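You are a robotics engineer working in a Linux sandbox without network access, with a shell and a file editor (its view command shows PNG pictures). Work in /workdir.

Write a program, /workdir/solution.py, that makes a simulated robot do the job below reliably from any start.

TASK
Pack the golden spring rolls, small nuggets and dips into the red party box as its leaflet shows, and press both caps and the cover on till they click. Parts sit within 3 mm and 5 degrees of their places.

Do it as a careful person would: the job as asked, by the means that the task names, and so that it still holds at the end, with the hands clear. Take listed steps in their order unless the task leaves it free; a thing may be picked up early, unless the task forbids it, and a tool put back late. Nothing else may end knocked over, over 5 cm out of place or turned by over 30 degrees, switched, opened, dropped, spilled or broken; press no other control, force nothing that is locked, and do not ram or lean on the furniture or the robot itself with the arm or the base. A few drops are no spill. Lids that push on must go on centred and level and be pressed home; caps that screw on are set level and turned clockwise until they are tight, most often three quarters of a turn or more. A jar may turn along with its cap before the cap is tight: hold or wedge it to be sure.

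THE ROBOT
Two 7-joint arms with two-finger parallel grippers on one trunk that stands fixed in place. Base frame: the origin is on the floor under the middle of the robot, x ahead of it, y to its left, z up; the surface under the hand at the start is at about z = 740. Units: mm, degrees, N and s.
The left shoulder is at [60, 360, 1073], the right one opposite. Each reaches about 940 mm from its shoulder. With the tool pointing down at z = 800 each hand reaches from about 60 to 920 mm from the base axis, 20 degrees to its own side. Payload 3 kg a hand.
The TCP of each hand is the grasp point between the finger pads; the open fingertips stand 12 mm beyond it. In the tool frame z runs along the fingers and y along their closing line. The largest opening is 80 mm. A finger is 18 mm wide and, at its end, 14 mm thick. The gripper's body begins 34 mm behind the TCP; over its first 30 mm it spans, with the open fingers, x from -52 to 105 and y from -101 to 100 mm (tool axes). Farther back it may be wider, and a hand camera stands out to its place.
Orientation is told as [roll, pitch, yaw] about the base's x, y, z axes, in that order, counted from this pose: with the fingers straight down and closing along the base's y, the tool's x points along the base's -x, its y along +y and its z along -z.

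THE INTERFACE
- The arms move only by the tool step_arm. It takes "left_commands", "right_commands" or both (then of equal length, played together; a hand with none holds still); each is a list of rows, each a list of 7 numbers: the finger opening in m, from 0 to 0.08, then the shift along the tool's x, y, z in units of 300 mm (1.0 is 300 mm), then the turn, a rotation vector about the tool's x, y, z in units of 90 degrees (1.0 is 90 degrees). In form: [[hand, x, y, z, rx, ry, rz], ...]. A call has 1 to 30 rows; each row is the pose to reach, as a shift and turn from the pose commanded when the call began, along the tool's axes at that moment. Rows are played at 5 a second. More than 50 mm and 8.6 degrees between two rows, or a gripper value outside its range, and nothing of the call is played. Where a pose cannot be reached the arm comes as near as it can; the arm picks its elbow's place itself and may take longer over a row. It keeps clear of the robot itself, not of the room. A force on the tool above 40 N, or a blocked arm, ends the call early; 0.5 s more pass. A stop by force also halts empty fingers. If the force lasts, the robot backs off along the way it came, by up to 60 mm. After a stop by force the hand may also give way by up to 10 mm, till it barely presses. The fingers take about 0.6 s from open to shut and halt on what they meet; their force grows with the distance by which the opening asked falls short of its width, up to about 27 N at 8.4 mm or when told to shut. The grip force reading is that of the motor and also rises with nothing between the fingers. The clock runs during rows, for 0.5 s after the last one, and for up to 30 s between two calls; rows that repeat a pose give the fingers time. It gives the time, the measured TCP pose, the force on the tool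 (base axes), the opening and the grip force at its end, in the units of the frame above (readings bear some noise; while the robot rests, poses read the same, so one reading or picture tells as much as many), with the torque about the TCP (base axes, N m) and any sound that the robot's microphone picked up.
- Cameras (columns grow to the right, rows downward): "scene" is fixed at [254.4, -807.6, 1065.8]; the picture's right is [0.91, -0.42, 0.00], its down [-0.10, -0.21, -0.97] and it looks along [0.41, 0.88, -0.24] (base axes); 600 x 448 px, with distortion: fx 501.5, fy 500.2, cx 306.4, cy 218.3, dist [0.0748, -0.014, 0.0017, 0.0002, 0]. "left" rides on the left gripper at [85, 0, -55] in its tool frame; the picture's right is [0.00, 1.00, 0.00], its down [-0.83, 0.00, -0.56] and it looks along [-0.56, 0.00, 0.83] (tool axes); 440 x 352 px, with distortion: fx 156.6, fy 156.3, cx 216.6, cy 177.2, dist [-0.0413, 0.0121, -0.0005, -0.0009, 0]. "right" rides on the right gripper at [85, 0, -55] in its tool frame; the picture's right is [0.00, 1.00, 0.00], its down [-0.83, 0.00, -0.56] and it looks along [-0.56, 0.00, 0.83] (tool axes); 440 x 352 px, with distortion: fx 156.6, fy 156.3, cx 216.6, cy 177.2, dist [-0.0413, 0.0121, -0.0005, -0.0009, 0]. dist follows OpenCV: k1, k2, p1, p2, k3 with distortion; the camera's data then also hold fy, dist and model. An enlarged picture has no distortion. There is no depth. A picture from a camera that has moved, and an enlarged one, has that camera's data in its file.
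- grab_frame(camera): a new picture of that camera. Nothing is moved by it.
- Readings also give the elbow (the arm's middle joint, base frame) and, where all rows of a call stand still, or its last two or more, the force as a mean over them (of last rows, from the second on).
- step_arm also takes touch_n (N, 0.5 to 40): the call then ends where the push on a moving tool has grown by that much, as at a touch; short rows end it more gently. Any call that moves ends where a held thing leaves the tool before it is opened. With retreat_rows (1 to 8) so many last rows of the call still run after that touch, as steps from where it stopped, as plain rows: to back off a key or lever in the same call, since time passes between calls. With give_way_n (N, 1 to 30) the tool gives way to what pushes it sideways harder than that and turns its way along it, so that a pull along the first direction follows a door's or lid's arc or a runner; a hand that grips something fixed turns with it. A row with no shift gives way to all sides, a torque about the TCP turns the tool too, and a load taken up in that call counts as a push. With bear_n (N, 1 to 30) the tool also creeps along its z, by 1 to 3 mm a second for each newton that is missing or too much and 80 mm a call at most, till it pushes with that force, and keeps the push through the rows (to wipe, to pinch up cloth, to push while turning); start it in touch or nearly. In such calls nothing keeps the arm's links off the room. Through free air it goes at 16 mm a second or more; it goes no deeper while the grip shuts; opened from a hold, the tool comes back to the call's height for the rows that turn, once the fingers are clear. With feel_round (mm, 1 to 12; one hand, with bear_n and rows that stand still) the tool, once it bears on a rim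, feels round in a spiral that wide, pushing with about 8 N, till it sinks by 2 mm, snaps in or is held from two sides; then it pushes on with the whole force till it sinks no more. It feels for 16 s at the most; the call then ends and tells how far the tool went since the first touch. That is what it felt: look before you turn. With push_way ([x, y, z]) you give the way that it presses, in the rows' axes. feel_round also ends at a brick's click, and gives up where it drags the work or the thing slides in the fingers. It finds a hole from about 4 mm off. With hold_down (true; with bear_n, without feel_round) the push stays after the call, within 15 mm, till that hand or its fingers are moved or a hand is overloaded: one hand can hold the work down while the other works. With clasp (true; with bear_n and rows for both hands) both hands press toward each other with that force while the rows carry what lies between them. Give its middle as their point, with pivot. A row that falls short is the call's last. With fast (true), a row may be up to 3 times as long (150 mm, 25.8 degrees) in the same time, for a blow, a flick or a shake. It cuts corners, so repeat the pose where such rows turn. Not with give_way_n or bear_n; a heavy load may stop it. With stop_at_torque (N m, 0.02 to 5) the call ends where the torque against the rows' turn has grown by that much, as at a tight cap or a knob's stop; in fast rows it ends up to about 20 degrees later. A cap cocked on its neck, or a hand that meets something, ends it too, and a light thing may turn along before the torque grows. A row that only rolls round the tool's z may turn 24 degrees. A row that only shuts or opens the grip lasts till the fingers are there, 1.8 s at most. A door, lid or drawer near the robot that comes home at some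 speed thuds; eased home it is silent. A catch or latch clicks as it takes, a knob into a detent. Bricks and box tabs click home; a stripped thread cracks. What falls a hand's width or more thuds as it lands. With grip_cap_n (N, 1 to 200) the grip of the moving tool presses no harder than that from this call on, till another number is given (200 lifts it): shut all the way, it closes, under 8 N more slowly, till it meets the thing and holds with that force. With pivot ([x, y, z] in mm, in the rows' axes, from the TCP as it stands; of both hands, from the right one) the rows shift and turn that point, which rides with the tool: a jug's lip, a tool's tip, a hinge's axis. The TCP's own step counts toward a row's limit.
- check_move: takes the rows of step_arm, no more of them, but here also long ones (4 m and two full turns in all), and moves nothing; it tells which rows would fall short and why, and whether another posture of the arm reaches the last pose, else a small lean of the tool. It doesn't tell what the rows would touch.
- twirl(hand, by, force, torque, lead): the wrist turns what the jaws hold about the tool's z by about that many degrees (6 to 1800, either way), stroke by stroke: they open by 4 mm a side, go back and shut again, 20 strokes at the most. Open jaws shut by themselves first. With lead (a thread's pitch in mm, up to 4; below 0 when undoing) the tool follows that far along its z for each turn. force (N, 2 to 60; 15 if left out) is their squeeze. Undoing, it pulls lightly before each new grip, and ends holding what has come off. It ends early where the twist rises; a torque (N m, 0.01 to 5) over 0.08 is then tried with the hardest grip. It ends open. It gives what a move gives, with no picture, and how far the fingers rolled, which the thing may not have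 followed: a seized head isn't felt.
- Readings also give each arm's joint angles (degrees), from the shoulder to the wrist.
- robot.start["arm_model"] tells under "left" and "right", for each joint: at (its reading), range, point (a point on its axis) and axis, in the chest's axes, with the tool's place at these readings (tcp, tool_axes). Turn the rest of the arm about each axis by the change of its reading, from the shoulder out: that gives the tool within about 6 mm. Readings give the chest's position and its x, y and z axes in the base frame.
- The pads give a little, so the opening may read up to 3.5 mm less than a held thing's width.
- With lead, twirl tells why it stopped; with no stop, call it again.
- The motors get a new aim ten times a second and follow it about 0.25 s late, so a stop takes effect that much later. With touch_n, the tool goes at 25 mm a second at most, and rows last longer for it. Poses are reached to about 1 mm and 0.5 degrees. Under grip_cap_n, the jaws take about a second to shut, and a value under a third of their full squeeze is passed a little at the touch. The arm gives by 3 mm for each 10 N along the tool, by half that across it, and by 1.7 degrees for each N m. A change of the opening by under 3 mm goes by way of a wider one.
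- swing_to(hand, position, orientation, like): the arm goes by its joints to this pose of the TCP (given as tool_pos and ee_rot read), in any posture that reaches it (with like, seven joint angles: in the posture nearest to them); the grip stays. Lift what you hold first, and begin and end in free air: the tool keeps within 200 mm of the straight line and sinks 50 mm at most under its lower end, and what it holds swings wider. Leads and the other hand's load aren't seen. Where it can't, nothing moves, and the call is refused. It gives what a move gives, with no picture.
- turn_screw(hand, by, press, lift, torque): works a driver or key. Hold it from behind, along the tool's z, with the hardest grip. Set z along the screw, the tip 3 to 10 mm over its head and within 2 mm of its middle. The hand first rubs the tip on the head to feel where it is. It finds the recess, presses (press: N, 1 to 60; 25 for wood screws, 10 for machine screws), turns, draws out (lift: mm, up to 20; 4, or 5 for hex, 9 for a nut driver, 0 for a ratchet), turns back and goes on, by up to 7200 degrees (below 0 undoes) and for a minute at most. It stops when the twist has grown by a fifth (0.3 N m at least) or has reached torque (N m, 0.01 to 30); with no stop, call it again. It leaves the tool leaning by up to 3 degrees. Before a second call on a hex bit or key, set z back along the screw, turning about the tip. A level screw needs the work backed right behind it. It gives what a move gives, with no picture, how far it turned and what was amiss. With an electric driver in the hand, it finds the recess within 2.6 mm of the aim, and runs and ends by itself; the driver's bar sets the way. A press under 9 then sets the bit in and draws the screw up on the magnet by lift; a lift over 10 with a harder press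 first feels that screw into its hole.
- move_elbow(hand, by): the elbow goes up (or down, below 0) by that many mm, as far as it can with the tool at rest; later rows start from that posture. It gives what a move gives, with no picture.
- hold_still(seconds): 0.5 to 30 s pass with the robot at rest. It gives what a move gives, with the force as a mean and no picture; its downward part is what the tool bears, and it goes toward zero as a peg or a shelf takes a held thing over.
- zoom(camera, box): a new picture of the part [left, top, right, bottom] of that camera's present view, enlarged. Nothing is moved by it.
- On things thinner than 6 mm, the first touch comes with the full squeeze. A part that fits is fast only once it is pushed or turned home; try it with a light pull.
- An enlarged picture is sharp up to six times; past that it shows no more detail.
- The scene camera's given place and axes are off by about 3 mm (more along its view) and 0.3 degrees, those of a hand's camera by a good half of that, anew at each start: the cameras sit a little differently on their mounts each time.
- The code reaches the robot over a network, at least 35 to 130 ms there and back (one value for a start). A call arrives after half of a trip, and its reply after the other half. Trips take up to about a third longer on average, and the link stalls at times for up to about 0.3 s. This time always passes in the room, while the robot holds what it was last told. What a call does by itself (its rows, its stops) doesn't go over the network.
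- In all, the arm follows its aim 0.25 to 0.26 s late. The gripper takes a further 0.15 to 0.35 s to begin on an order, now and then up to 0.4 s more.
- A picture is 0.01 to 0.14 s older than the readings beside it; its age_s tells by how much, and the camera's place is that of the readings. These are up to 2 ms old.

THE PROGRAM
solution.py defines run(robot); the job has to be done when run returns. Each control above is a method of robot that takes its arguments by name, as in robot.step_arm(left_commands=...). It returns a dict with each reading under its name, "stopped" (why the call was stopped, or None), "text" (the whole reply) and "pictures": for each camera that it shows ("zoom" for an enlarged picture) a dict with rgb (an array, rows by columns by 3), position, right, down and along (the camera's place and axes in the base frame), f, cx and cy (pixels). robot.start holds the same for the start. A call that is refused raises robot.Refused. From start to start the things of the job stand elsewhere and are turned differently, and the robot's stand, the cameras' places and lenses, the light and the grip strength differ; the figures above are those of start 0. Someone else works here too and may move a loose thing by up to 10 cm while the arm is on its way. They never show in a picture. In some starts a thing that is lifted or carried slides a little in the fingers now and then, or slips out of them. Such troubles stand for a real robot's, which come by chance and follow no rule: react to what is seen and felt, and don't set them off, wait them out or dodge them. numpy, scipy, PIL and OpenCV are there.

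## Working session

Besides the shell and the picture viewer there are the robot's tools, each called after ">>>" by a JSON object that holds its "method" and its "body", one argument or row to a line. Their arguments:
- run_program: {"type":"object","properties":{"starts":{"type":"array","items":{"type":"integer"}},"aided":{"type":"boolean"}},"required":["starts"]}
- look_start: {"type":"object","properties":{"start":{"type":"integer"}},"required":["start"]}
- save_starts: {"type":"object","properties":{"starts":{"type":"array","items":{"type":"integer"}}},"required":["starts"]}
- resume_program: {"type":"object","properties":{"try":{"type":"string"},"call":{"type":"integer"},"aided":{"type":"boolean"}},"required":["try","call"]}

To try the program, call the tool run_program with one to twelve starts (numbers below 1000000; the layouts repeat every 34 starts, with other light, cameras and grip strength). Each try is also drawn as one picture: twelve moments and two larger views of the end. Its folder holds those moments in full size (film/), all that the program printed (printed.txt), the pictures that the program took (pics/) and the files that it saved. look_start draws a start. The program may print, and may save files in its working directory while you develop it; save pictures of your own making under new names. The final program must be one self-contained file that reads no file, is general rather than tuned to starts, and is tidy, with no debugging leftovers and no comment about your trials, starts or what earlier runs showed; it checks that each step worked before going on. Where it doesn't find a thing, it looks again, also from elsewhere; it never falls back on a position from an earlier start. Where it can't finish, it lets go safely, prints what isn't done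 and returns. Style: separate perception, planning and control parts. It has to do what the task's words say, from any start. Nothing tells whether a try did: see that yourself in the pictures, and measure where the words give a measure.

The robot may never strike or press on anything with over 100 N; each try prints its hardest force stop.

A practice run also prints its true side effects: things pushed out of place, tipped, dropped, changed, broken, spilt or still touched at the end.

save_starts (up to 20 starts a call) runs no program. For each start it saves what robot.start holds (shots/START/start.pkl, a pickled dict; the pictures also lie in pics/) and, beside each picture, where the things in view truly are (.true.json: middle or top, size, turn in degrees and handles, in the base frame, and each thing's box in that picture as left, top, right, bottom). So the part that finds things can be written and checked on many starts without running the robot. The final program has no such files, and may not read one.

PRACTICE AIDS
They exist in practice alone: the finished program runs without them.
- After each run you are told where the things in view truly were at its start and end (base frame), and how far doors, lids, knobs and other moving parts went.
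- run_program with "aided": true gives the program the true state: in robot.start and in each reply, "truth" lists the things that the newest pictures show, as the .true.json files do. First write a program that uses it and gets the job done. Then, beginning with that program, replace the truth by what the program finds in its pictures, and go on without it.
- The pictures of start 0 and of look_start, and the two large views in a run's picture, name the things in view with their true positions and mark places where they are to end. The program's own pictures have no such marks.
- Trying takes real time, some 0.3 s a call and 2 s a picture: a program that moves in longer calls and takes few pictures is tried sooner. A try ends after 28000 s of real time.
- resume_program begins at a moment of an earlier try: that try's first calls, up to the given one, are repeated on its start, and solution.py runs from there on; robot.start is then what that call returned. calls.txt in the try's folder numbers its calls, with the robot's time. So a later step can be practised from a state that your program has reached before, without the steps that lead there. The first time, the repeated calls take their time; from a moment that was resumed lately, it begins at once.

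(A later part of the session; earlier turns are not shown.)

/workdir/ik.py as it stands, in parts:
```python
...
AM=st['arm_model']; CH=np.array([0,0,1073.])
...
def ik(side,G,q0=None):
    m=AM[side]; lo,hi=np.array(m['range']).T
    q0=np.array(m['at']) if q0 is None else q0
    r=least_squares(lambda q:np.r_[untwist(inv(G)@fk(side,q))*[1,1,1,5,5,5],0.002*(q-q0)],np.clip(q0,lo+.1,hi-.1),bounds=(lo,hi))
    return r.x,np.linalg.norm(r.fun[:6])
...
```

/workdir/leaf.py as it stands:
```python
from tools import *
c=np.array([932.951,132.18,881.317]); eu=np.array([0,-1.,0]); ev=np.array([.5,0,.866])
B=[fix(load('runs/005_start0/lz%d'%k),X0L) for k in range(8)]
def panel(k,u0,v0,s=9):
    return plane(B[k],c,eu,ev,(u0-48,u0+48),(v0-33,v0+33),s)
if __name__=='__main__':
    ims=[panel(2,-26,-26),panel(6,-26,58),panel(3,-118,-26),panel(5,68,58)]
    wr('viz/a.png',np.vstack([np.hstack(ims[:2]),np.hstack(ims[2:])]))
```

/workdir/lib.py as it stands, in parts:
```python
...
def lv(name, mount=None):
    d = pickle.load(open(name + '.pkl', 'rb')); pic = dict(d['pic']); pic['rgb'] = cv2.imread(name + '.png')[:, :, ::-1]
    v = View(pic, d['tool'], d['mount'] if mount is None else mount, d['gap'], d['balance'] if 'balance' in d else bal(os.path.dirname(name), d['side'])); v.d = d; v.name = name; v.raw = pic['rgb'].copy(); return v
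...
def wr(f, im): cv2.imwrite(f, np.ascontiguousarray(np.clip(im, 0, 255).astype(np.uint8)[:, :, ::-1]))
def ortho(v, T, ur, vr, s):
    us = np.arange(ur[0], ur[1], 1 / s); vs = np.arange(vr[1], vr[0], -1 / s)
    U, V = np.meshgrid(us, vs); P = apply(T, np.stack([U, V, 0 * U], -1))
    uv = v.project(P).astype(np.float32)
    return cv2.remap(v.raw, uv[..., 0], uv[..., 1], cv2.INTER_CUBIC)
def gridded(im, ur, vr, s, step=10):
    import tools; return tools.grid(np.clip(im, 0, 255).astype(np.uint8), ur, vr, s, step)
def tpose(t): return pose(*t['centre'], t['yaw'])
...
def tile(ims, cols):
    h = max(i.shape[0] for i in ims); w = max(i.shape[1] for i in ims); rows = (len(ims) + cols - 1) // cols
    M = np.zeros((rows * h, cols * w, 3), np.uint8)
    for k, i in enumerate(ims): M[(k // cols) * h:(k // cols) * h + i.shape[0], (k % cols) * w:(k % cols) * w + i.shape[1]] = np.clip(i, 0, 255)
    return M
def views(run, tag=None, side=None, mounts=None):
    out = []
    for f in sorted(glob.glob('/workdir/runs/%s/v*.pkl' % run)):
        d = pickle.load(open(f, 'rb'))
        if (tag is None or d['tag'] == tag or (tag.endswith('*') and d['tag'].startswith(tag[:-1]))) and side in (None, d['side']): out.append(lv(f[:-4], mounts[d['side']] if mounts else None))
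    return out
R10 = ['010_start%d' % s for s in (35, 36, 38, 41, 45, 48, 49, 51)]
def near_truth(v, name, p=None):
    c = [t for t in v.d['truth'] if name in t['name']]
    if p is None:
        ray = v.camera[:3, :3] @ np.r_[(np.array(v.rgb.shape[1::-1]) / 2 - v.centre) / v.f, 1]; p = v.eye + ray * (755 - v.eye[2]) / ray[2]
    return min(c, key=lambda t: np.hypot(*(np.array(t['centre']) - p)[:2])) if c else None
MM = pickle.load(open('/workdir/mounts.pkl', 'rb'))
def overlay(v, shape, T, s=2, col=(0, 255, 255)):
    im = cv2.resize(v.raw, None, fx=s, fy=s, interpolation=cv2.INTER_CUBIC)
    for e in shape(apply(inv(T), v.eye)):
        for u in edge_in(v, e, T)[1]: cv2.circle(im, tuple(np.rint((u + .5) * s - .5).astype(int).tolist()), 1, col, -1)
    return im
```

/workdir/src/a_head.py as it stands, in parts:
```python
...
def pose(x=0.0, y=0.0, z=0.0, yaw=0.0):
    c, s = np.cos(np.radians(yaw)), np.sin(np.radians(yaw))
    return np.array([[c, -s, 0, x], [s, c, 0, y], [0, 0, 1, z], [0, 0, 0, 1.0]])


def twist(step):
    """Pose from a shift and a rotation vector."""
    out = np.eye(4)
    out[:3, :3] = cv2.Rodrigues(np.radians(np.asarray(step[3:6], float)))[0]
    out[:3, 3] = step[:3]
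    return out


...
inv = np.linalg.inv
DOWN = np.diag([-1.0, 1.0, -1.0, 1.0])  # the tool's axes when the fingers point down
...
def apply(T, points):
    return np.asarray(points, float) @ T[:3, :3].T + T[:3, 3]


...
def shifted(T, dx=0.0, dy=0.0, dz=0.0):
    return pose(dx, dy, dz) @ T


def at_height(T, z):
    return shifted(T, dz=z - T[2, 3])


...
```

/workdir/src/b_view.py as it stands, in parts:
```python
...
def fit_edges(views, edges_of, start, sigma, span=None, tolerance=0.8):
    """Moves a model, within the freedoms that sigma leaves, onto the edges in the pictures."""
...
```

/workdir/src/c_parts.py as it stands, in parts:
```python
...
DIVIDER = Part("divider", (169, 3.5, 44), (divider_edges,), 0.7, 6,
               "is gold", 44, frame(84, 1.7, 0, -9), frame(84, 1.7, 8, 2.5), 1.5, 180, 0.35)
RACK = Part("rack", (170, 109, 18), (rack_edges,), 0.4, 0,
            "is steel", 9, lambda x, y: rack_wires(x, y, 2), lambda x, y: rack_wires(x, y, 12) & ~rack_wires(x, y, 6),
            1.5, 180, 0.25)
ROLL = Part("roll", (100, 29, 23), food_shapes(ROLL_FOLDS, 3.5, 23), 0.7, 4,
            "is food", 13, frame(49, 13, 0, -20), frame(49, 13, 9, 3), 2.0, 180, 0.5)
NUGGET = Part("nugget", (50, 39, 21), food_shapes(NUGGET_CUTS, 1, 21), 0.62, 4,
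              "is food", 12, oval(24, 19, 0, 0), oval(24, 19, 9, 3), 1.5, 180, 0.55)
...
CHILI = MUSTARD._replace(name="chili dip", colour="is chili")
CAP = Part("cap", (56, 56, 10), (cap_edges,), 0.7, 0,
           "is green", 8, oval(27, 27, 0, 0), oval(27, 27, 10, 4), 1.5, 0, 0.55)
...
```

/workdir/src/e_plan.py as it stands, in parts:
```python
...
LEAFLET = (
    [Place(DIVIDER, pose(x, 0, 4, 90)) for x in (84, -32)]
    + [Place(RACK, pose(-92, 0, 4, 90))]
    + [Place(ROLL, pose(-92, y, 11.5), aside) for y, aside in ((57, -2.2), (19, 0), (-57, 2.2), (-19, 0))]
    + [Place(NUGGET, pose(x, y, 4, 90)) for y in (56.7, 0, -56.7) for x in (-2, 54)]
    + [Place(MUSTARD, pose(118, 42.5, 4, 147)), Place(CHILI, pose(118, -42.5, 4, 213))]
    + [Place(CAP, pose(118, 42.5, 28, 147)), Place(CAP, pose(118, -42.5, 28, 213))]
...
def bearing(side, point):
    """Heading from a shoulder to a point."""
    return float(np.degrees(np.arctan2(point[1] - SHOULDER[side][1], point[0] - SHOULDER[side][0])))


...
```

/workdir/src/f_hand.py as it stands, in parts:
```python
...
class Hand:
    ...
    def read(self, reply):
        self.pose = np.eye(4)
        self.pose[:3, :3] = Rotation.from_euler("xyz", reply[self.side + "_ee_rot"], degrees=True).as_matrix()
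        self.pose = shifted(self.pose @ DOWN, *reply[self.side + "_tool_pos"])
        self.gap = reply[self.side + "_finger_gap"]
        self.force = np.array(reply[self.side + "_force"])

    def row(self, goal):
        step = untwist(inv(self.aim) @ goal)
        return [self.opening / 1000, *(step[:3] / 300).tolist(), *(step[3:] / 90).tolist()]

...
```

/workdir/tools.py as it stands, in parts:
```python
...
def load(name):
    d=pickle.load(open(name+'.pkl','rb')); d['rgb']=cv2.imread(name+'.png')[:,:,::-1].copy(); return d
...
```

View /workdir/start0/pics/000_left.png

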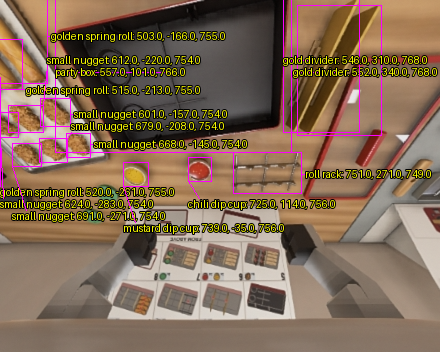

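```bash
cd /workdir && cat > t12.py <<'EOF'
from lib import *
acc=[];acc2=[]
for r in R10:
  for side in ('left','right'):
    vs=views(r,'cal',side,MM[r]); b=at_height(tpose(near_truth(vs[0],'box')),740); b=fit_edges(vs,box_edges,b,[3,3,0,0,0,2]).pose
    for v in vs[1:3]:
        o=ortho(v,shifted(b,dz=7),(-155,155),(-90,90),4).astype(float); acc.append(o/np.median(o)*90)
        o=ortho(v,shifted(b,dz=44),(-155,155),(-90,90),4).astype(float); acc2.append(o/np.median(o)*90)
m=np.median(acc,0); wr('viz/a.png',gridded(m*1.3,(-155,155),(-90,90),4,20))
g=m.mean(2); xs=np.arange(-155,155,.25); ys=np.arange(90,-90,-.25)
def prof(p,c,lo,hi):
    k=(c>lo)&(c<hi); print(' '.join('%.1f:%d'%(a,b) for a,b in zip(c[k][::2],p[k][::2])))
prof(g[(abs(ys)<20)].mean(0),xs,20,31)
prof(g[:,(xs>-10)&(xs<15)].mean(1),ys,24,33); prof(g[:,(xs>-10)&(xs<15)].mean(1),ys,-33,-24)
EOF
python3 t12.py; python3 leaf.py 2>&1 | tail -1; cp viz/a.png viz/b.png; python3 t12.py >/dev/null
```

```text
20.2:97 20.8:96 21.2:96 21.8:94 22.2:91 22.8:88 23.2:85 23.8:87 24.2:93 24.8:99 25.2:102 25.8:99 26.2:95 26.8:93 27.2:94 27.8:97 28.2:99 28.8:100 29.2:100 29.8:100 30.2:100 30.8:101
32.8:125 32.2:124 31.8:122 31.2:120 30.8:117 30.2:117 29.8:117 29.2:115 28.8:103 28.2:86 27.8:64 27.2:49 26.8:44 26.2:49 25.8:65 25.2:82 24.8:95 24.2:103
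-24.2:98 -24.8:95 -25.2:93 -25.8:94 -26.2:98 -26.8:101 -27.2:99 -27.8:91 -28.2:75 -28.8:63 -29.2:62 -29.8:71 -30.2:80 -30.8:88 -31.2:92 -31.8:92 -32.2:91 -32.8:92
```

View /workdir/viz/a.png

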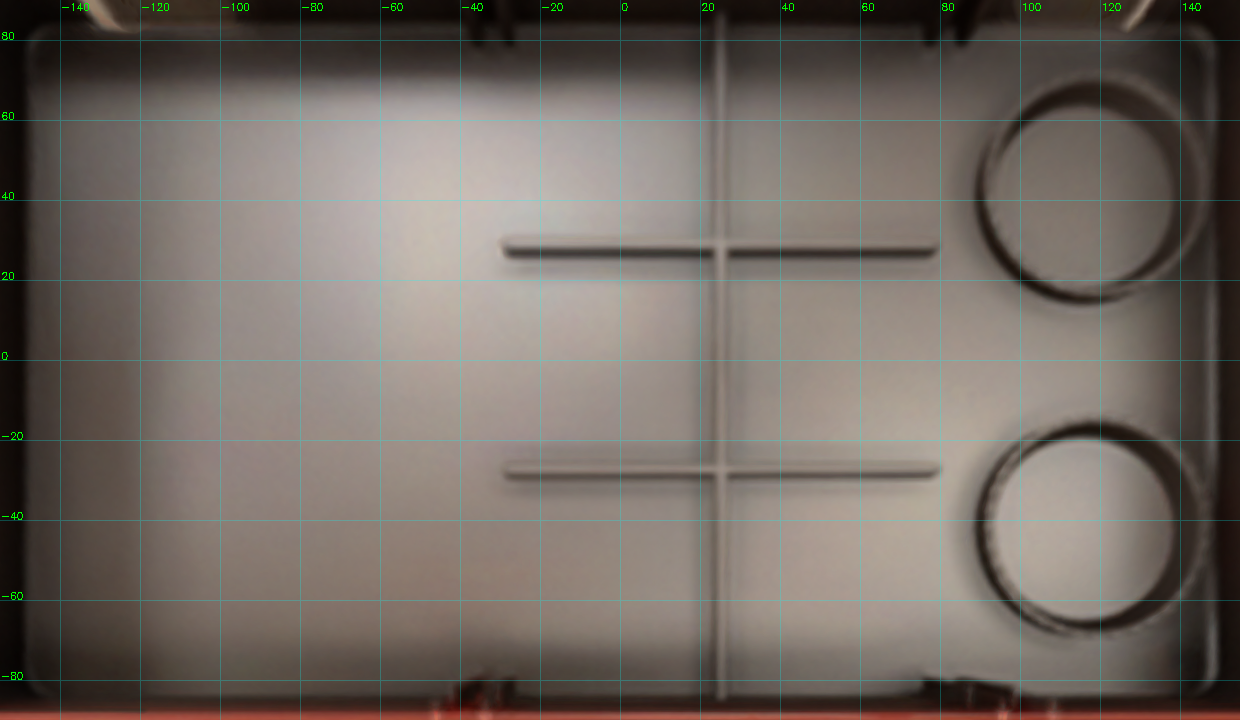

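View /workdir/viz/b.png

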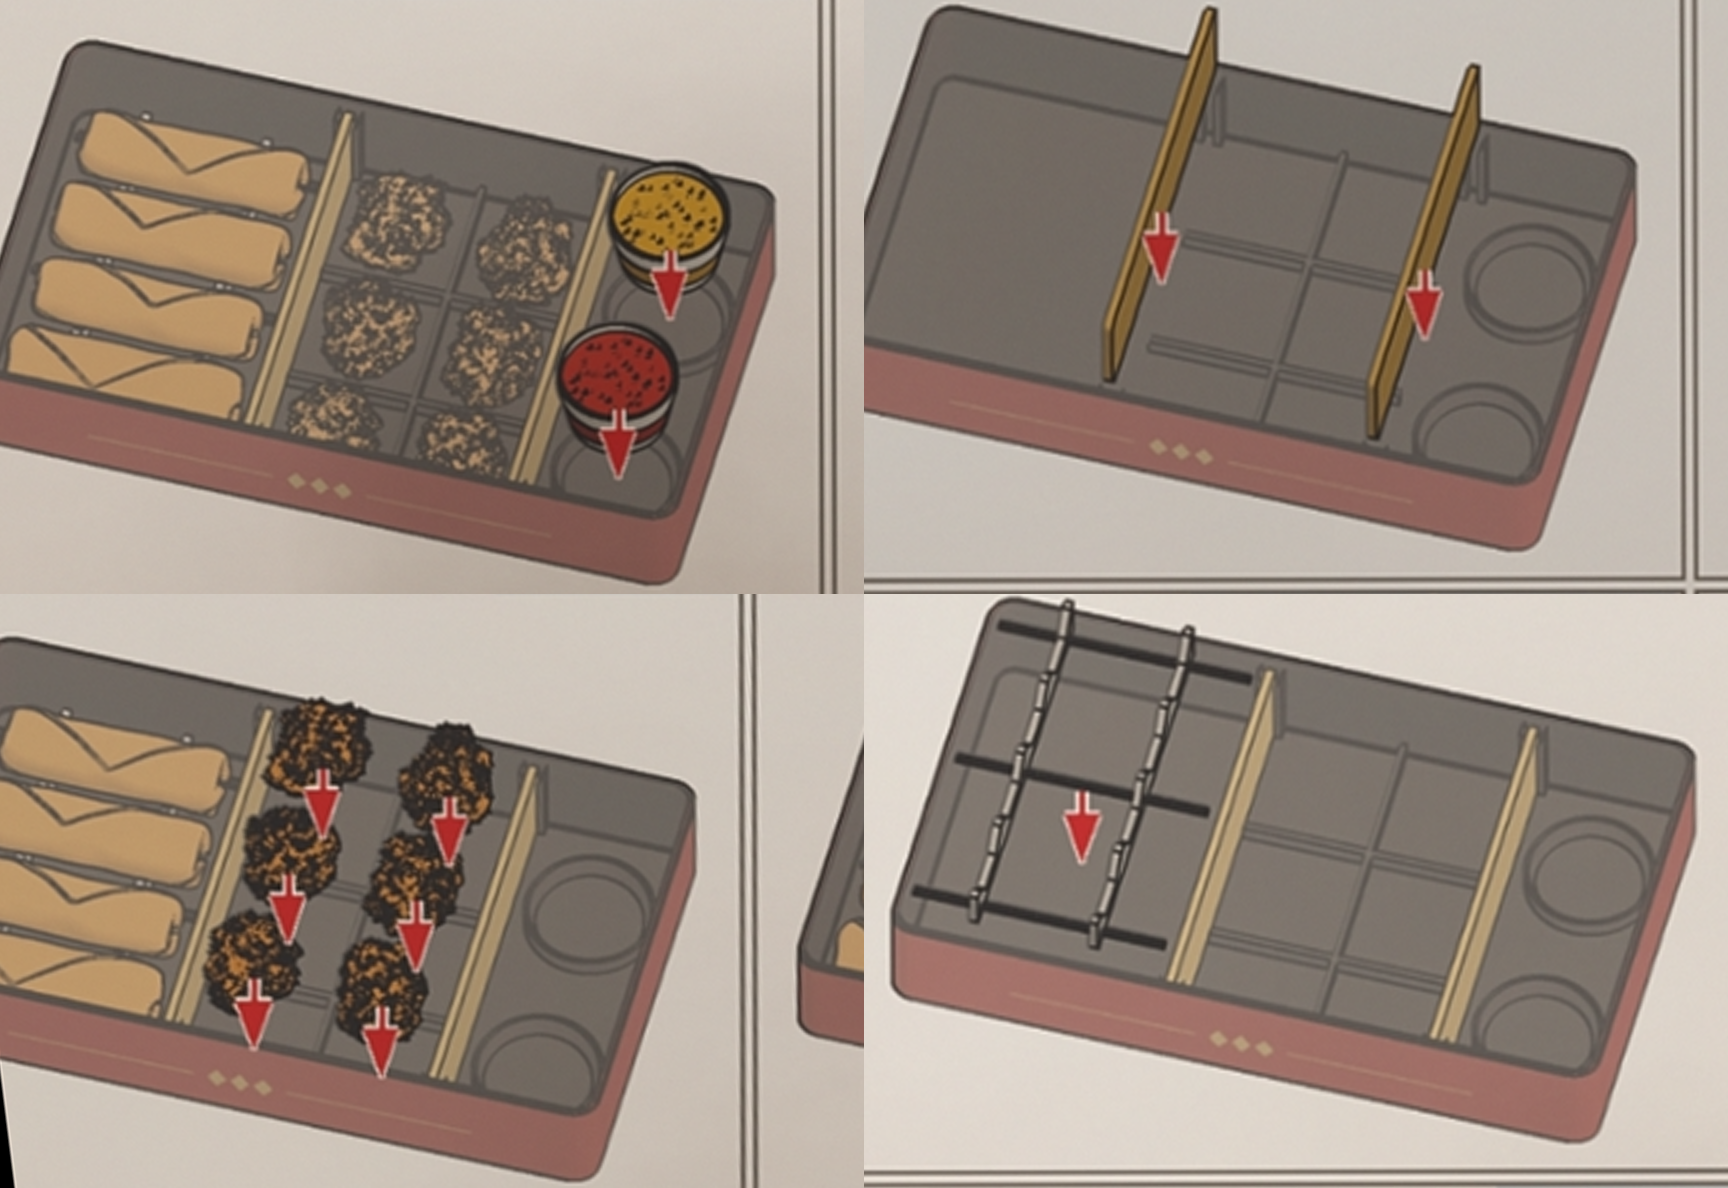

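```bash
cd /workdir && cat > t12.py <<'EOF'
from lib import *
ims=[]
for r in ['011_start35','011_start41','011_start48']:
    v=views(r,'check mustard dip')[0]; b=at_height(tpose(near_truth(v,'box')),740); b=fit_edges([v],box_edges,b,[3,3,0,0,0,2]).pose
    print(apply(inv(b),v.eye))
    o=ortho(v,shifted(b,dz=10),(78,155),(-85,-5),6).astype(float); ims.append(gridded(o/np.median(o)*100,(78,155),(-85,-5),6,10))
wr('viz/a.png',tile(ims,3))
im=cv2.imread('viz/b.png')[594:,:864].astype(int); red=((im[...,2]-im[...,1]>90)&(im[...,1]<70)).astype(np.uint8)
red=cv2.morphologyEx(red,cv2.MORPH_OPEN,np.ones((7,7),np.uint8))
n,lab,st,ce=cv2.connectedComponentsWithStats(red); print(ce[st[:,4]>600][1:]+[0,594])
gold=((im[...,2]-im[...,0]>45)&(im[...,1]>140)).astype(np.uint8)
for y in (760,800,900,950): 
    r=gold[y-594]; e=np.flatnonzero(np.diff(r)); print(y,e[e>150])
EOF
python3 t12.py
```

```text
[118.8   13.52 229.69]
[109.92  11.   230.47]
[116.39  42.71 227.42]
[[ 321.44  803.87]
 [ 448.8   832.53]
 [ 287.17  909.99]
 [ 253.31 1015.93]
 [ 380.63 1043.67]]
760 [220 249 254 260 265]
800 [168 216 236 241 247 260 305 307 443 445 452 456 519 524 530 533]
900 [173 203 208 214 228 486 491 497 510]
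950 [169 171 187 192 198 204 424 425 470 475 481 494 839]
```

View /workdir/viz/a.png

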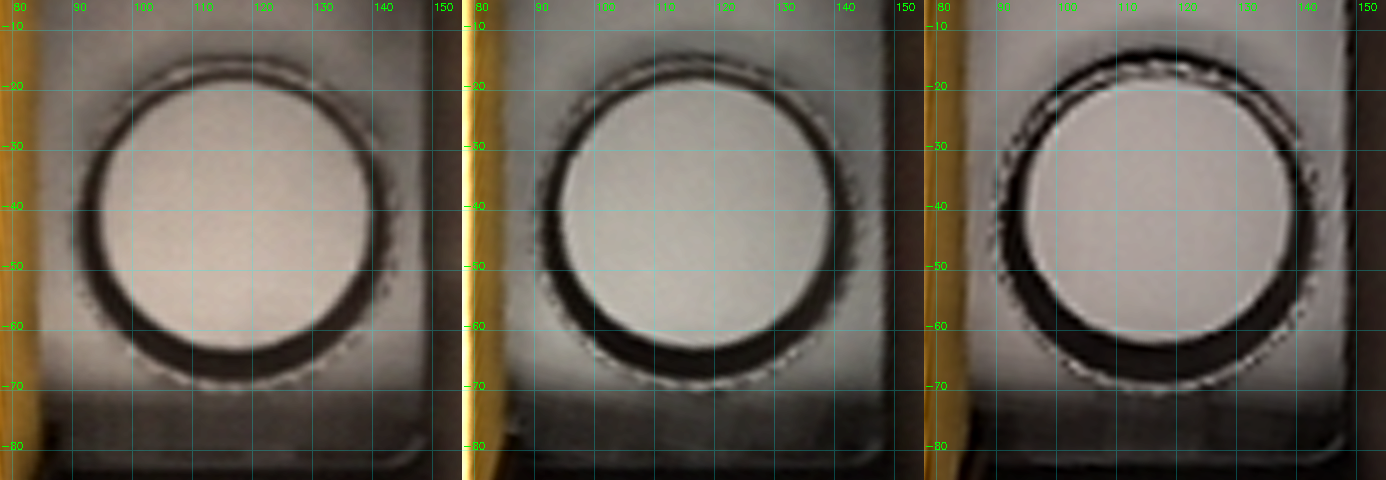

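```bash
cd /workdir && python3 - <<'EOF'
s=open('src/e_plan.py').read()
s=s.replace("for x in (84, -32)","for x in (82, -32)").replace("for x in (-2, 54)","for x in (-2.6, 52.6)").replace("pose(118,","pose(116.9,").replace("pose(-92,","pose(-91.9,")
open('src/e_plan.py','w').write(s)
EOF
cat > t13.py <<'EOF'
from lib import *
ims=[]
for r,n,part in ((36,23,DIVIDER),(36,24,DIVIDER),(41,53,DIVIDER),(35,39,RACK),(35,41,RACK),(35,43,RACK),(35,143,CHILI),(35,146,CHILI),(35,152,CAP),(36,57,ROLL),(41,109,NUGGET),(41,111,NUGGET)):
    v=lv('runs/011_start%d/v%03d'%(r,n)); T=v.d['extra']
    if T is None: T=at_height(tpose(near_truth(v,'rack')),744)@pose(yaw=90)
    ims.append(overlay(v,part.shapes[0],T,1.15)[:,:] if part not in (ROLL,NUGGET) else cv2.resize(v.raw,None,fx=1.15,fy=1.15))
wr('viz/a.png',tile(ims,3))
EOF
python3 t13.py
```

```text
(no output)
```

View /workdir/viz/a.png

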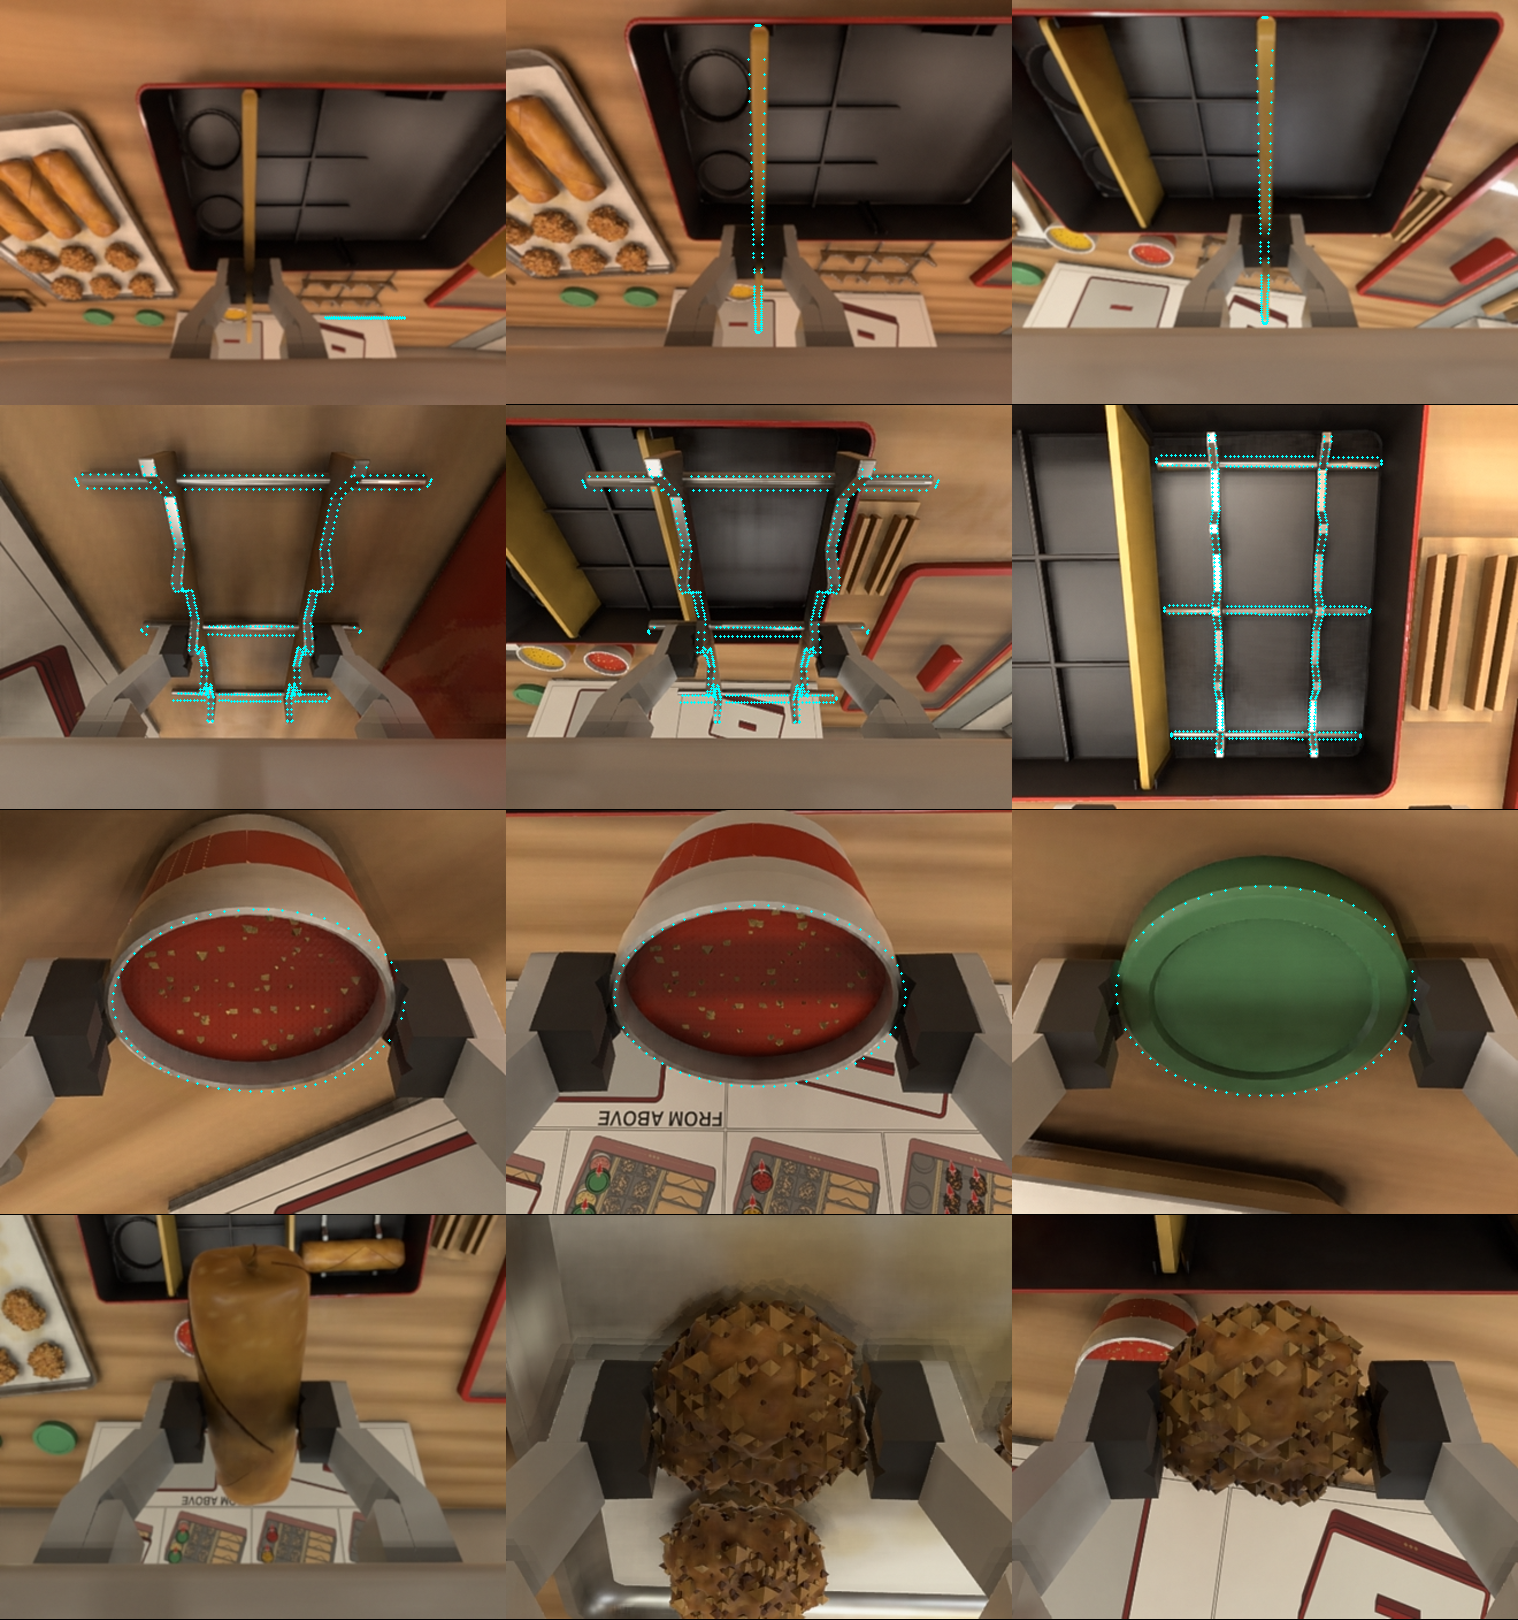

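```bash
cd /workdir && cat ik.py; python3 - <<'EOF'
import pickle,numpy as np
s=pickle.load(open('/workdir/shots/0/start.pkl','rb'))
for side in ('left','right'):
    m=s['arm_model'][side]; print(side, type(m), m.keys() if isinstance(m,dict) else '')
    for j in m['joints']: print(j)
EOF
```

```text
from lib import *
from scipy.optimize import least_squares
st=pickle.load(open('shots/0/start.pkl','rb'))
AM=st['arm_model']; CH=np.array([0,0,1073.])
def fk(side,q):
    m=AM[side]; T=np.eye(4)
    for ax,p,at,a in zip(m['axis'],m['point'],m['at'],q):
        R=np.eye(4); R[:3,:3]=cv2.Rodrigues(np.array(ax)*np.radians(a-at))[0]; p=np.array(p); R[:3,3]=p-R[:3,:3]@p
        T=T@R
    E=np.eye(4); E[:3,:3]=np.array(m['tool_axes']).T; E[:3,3]=m['tcp']
    return shifted(T@E,*CH)
def ik(side,G,q0=None):
    m=AM[side]; lo,hi=np.array(m['range']).T
    q0=np.array(m['at']) if q0 is None else q0
    r=least_squares(lambda q:np.r_[untwist(inv(G)@fk(side,q))*[1,1,1,5,5,5],0.002*(q-q0)],np.clip(q0,lo+.1,hi-.1),bounds=(lo,hi))
    return r.x,np.linalg.norm(r.fun[:6])
if __name__=='__main__':
    print(AM['left']['range'])
    az=13
    for yaw in (0,90,150,165,180):
      for lean in (0,15,20,25,30,35,40):
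        q=np.array([13,50,0,50,0,100,13-yaw+0.]); best=0
        for r in range(760,920,4):
            x,y=60+r*np.cos(np.radians(az)),-360+r*np.sin(np.radians(az))
            G=pose(x,y,756,az)@twist([0,0,0,0,-lean,0])@pose(yaw=yaw)@DOWN
            q1,e=ik('right',G,q)
            if e<0.5: best=r; q=q1
            elif best: break
        print(yaw,lean,best,q.round())
left <class 'dict'> dict_keys(['at', 'range', 'point', 'axis', 'slides', 'tcp', 'tool_axes'])Traceback (most recent call last):
  File "<stdin>", line 5, in <module>
KeyError: 'joints'
```

```bash
cd /workdir && python3 - <<'EOF'
from ik import *
for s in ('left','right'): print(s,AM[s]['range'],AM[s]['at'],np.array(AM[s]['axis']).round(1).tolist())
print(open('runs/011_start48/calls.txt').read().split('\n')[442:446])
for s,x,y in (('left',799,48),('right',804,17),('right',900,-156),('left',600,0),('right',600,100)):
  print(s,x,y,round(bearing(s,(x,y))))
  for lean in ((0,) if x<700 else (5,15) if x<850 else (30,)):
    q=np.array(AM[s]['at']); row=[]
    for w in list(range(0,215,10)):
        G=pose(x,y,800,bearing(s,(x,y)))@twist([0,0,0,0,-lean,0])@pose(yaw=w)@DOWN
        q,e=ik(s,G,q)
        if w in (0,90,130,150,170,180,190,200,210): row.append('%d:%.0f/%.0f'%(w,q[6],e))
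    print(lean,row,q.round())
EOF
```

```text
left [[-164.0, 164.0], [-99.0, 99.0], [-164.0, 164.0], [6.0, 174.0], [-164.0, 164.0], [-33.0, 179.0], [-209.0, 119.0]] [16.25, 11.89, 4.05, 111.57, -1.0, 56.57, 20.79] [[0.0, 0.0, -1.0], [0.3, 1.0, 0.0], [-0.2, 0.1, -1.0], [0.3, 0.9, -0.0], [-0.8, 0.3, 0.6], [0.4, 0.9, 0.0], [-0.0, 0.0, 1.0]]
right [[-164.0, 164.0], [-99.0, 99.0], [-164.0, 164.0], [6.0, 174.0], [-164.0, 164.0], [-33.0, 179.0], [-209.0, 119.0]] [-2.32, -2.09, 0.34, 134.92, 0.01, 47.17, -2.02] [[0.0, 0.0, 1.0], [0.0, 1.0, 0.0], [-0.0, 0.0, 1.0], [0.0, 1.0, -0.0], [0.7, -0.0, -0.7], [0.0, 1.0, 0.0], [-0.0, 0.0, -1.0]]
['443 683.2 s zoom', '444 688.1 s step_arm', '445 693.8 s step_arm', '446 693.9 s zoom']
left 799 48 -23
5 ['0:2/0', '90:87/0', '130:119/0', '150:119/30', '170:119/93', '180:119/124', '190:119/151', '200:119/171', '210:119/181'] [ 25.  54.   7.  89.  90.  -6. 119.]
15 ['0:4/0', '90:83/0', '130:119/0', '150:119/8', '170:119/66', '180:119/92', '190:119/114', '200:119/129', '210:119/137'] [ 24.  56.   8.  85.  90.  -7. 119.]
right 804 17 27
5 ['0:0/11', '90:-90/11', '130:-130/11', '150:-150/11', '170:-170/11', '180:-180/11', '190:-190/11', '200:-200/11', '210:-209/11'] [  26.   81.    5.   27.   -5.   66. -209.]
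15 ['0:2/0', '90:-82/0', '130:-120/0', '150:-139/0', '170:-158/0', '180:-168/0', '190:-177/0', '200:-187/0', '210:-196/0'] [  11.   74.   32.   50.  -39.   49. -196.]
right 900 -156 14
30 ['0:1/0', '90:-78/0', '130:-115/0', '150:-133/0', '170:-152/0', '180:-162/0', '190:-171/0', '200:-181/0', '210:-190/0'] [  -4.   77.   32.   51.  -48.   31. -190.]
left 600 0 -34
0 ['0:7/0', '90:85/0', '130:119/0', '150:119/0', '170:119/46', '180:119/81', '190:119/114', '200:119/137', '210:42/88'] [ 28.  52.  11.  81. 164. -33.  42.]
right 600 100 40
0 ['0:5/0', '90:-76/0', '130:-112/0', '150:-131/0', '170:-149/0', '180:-159/0', '190:-168/0', '200:-178/0', '210:-187/0'] [   8.   60.   43.   84.  -46.   55. -187.]
```

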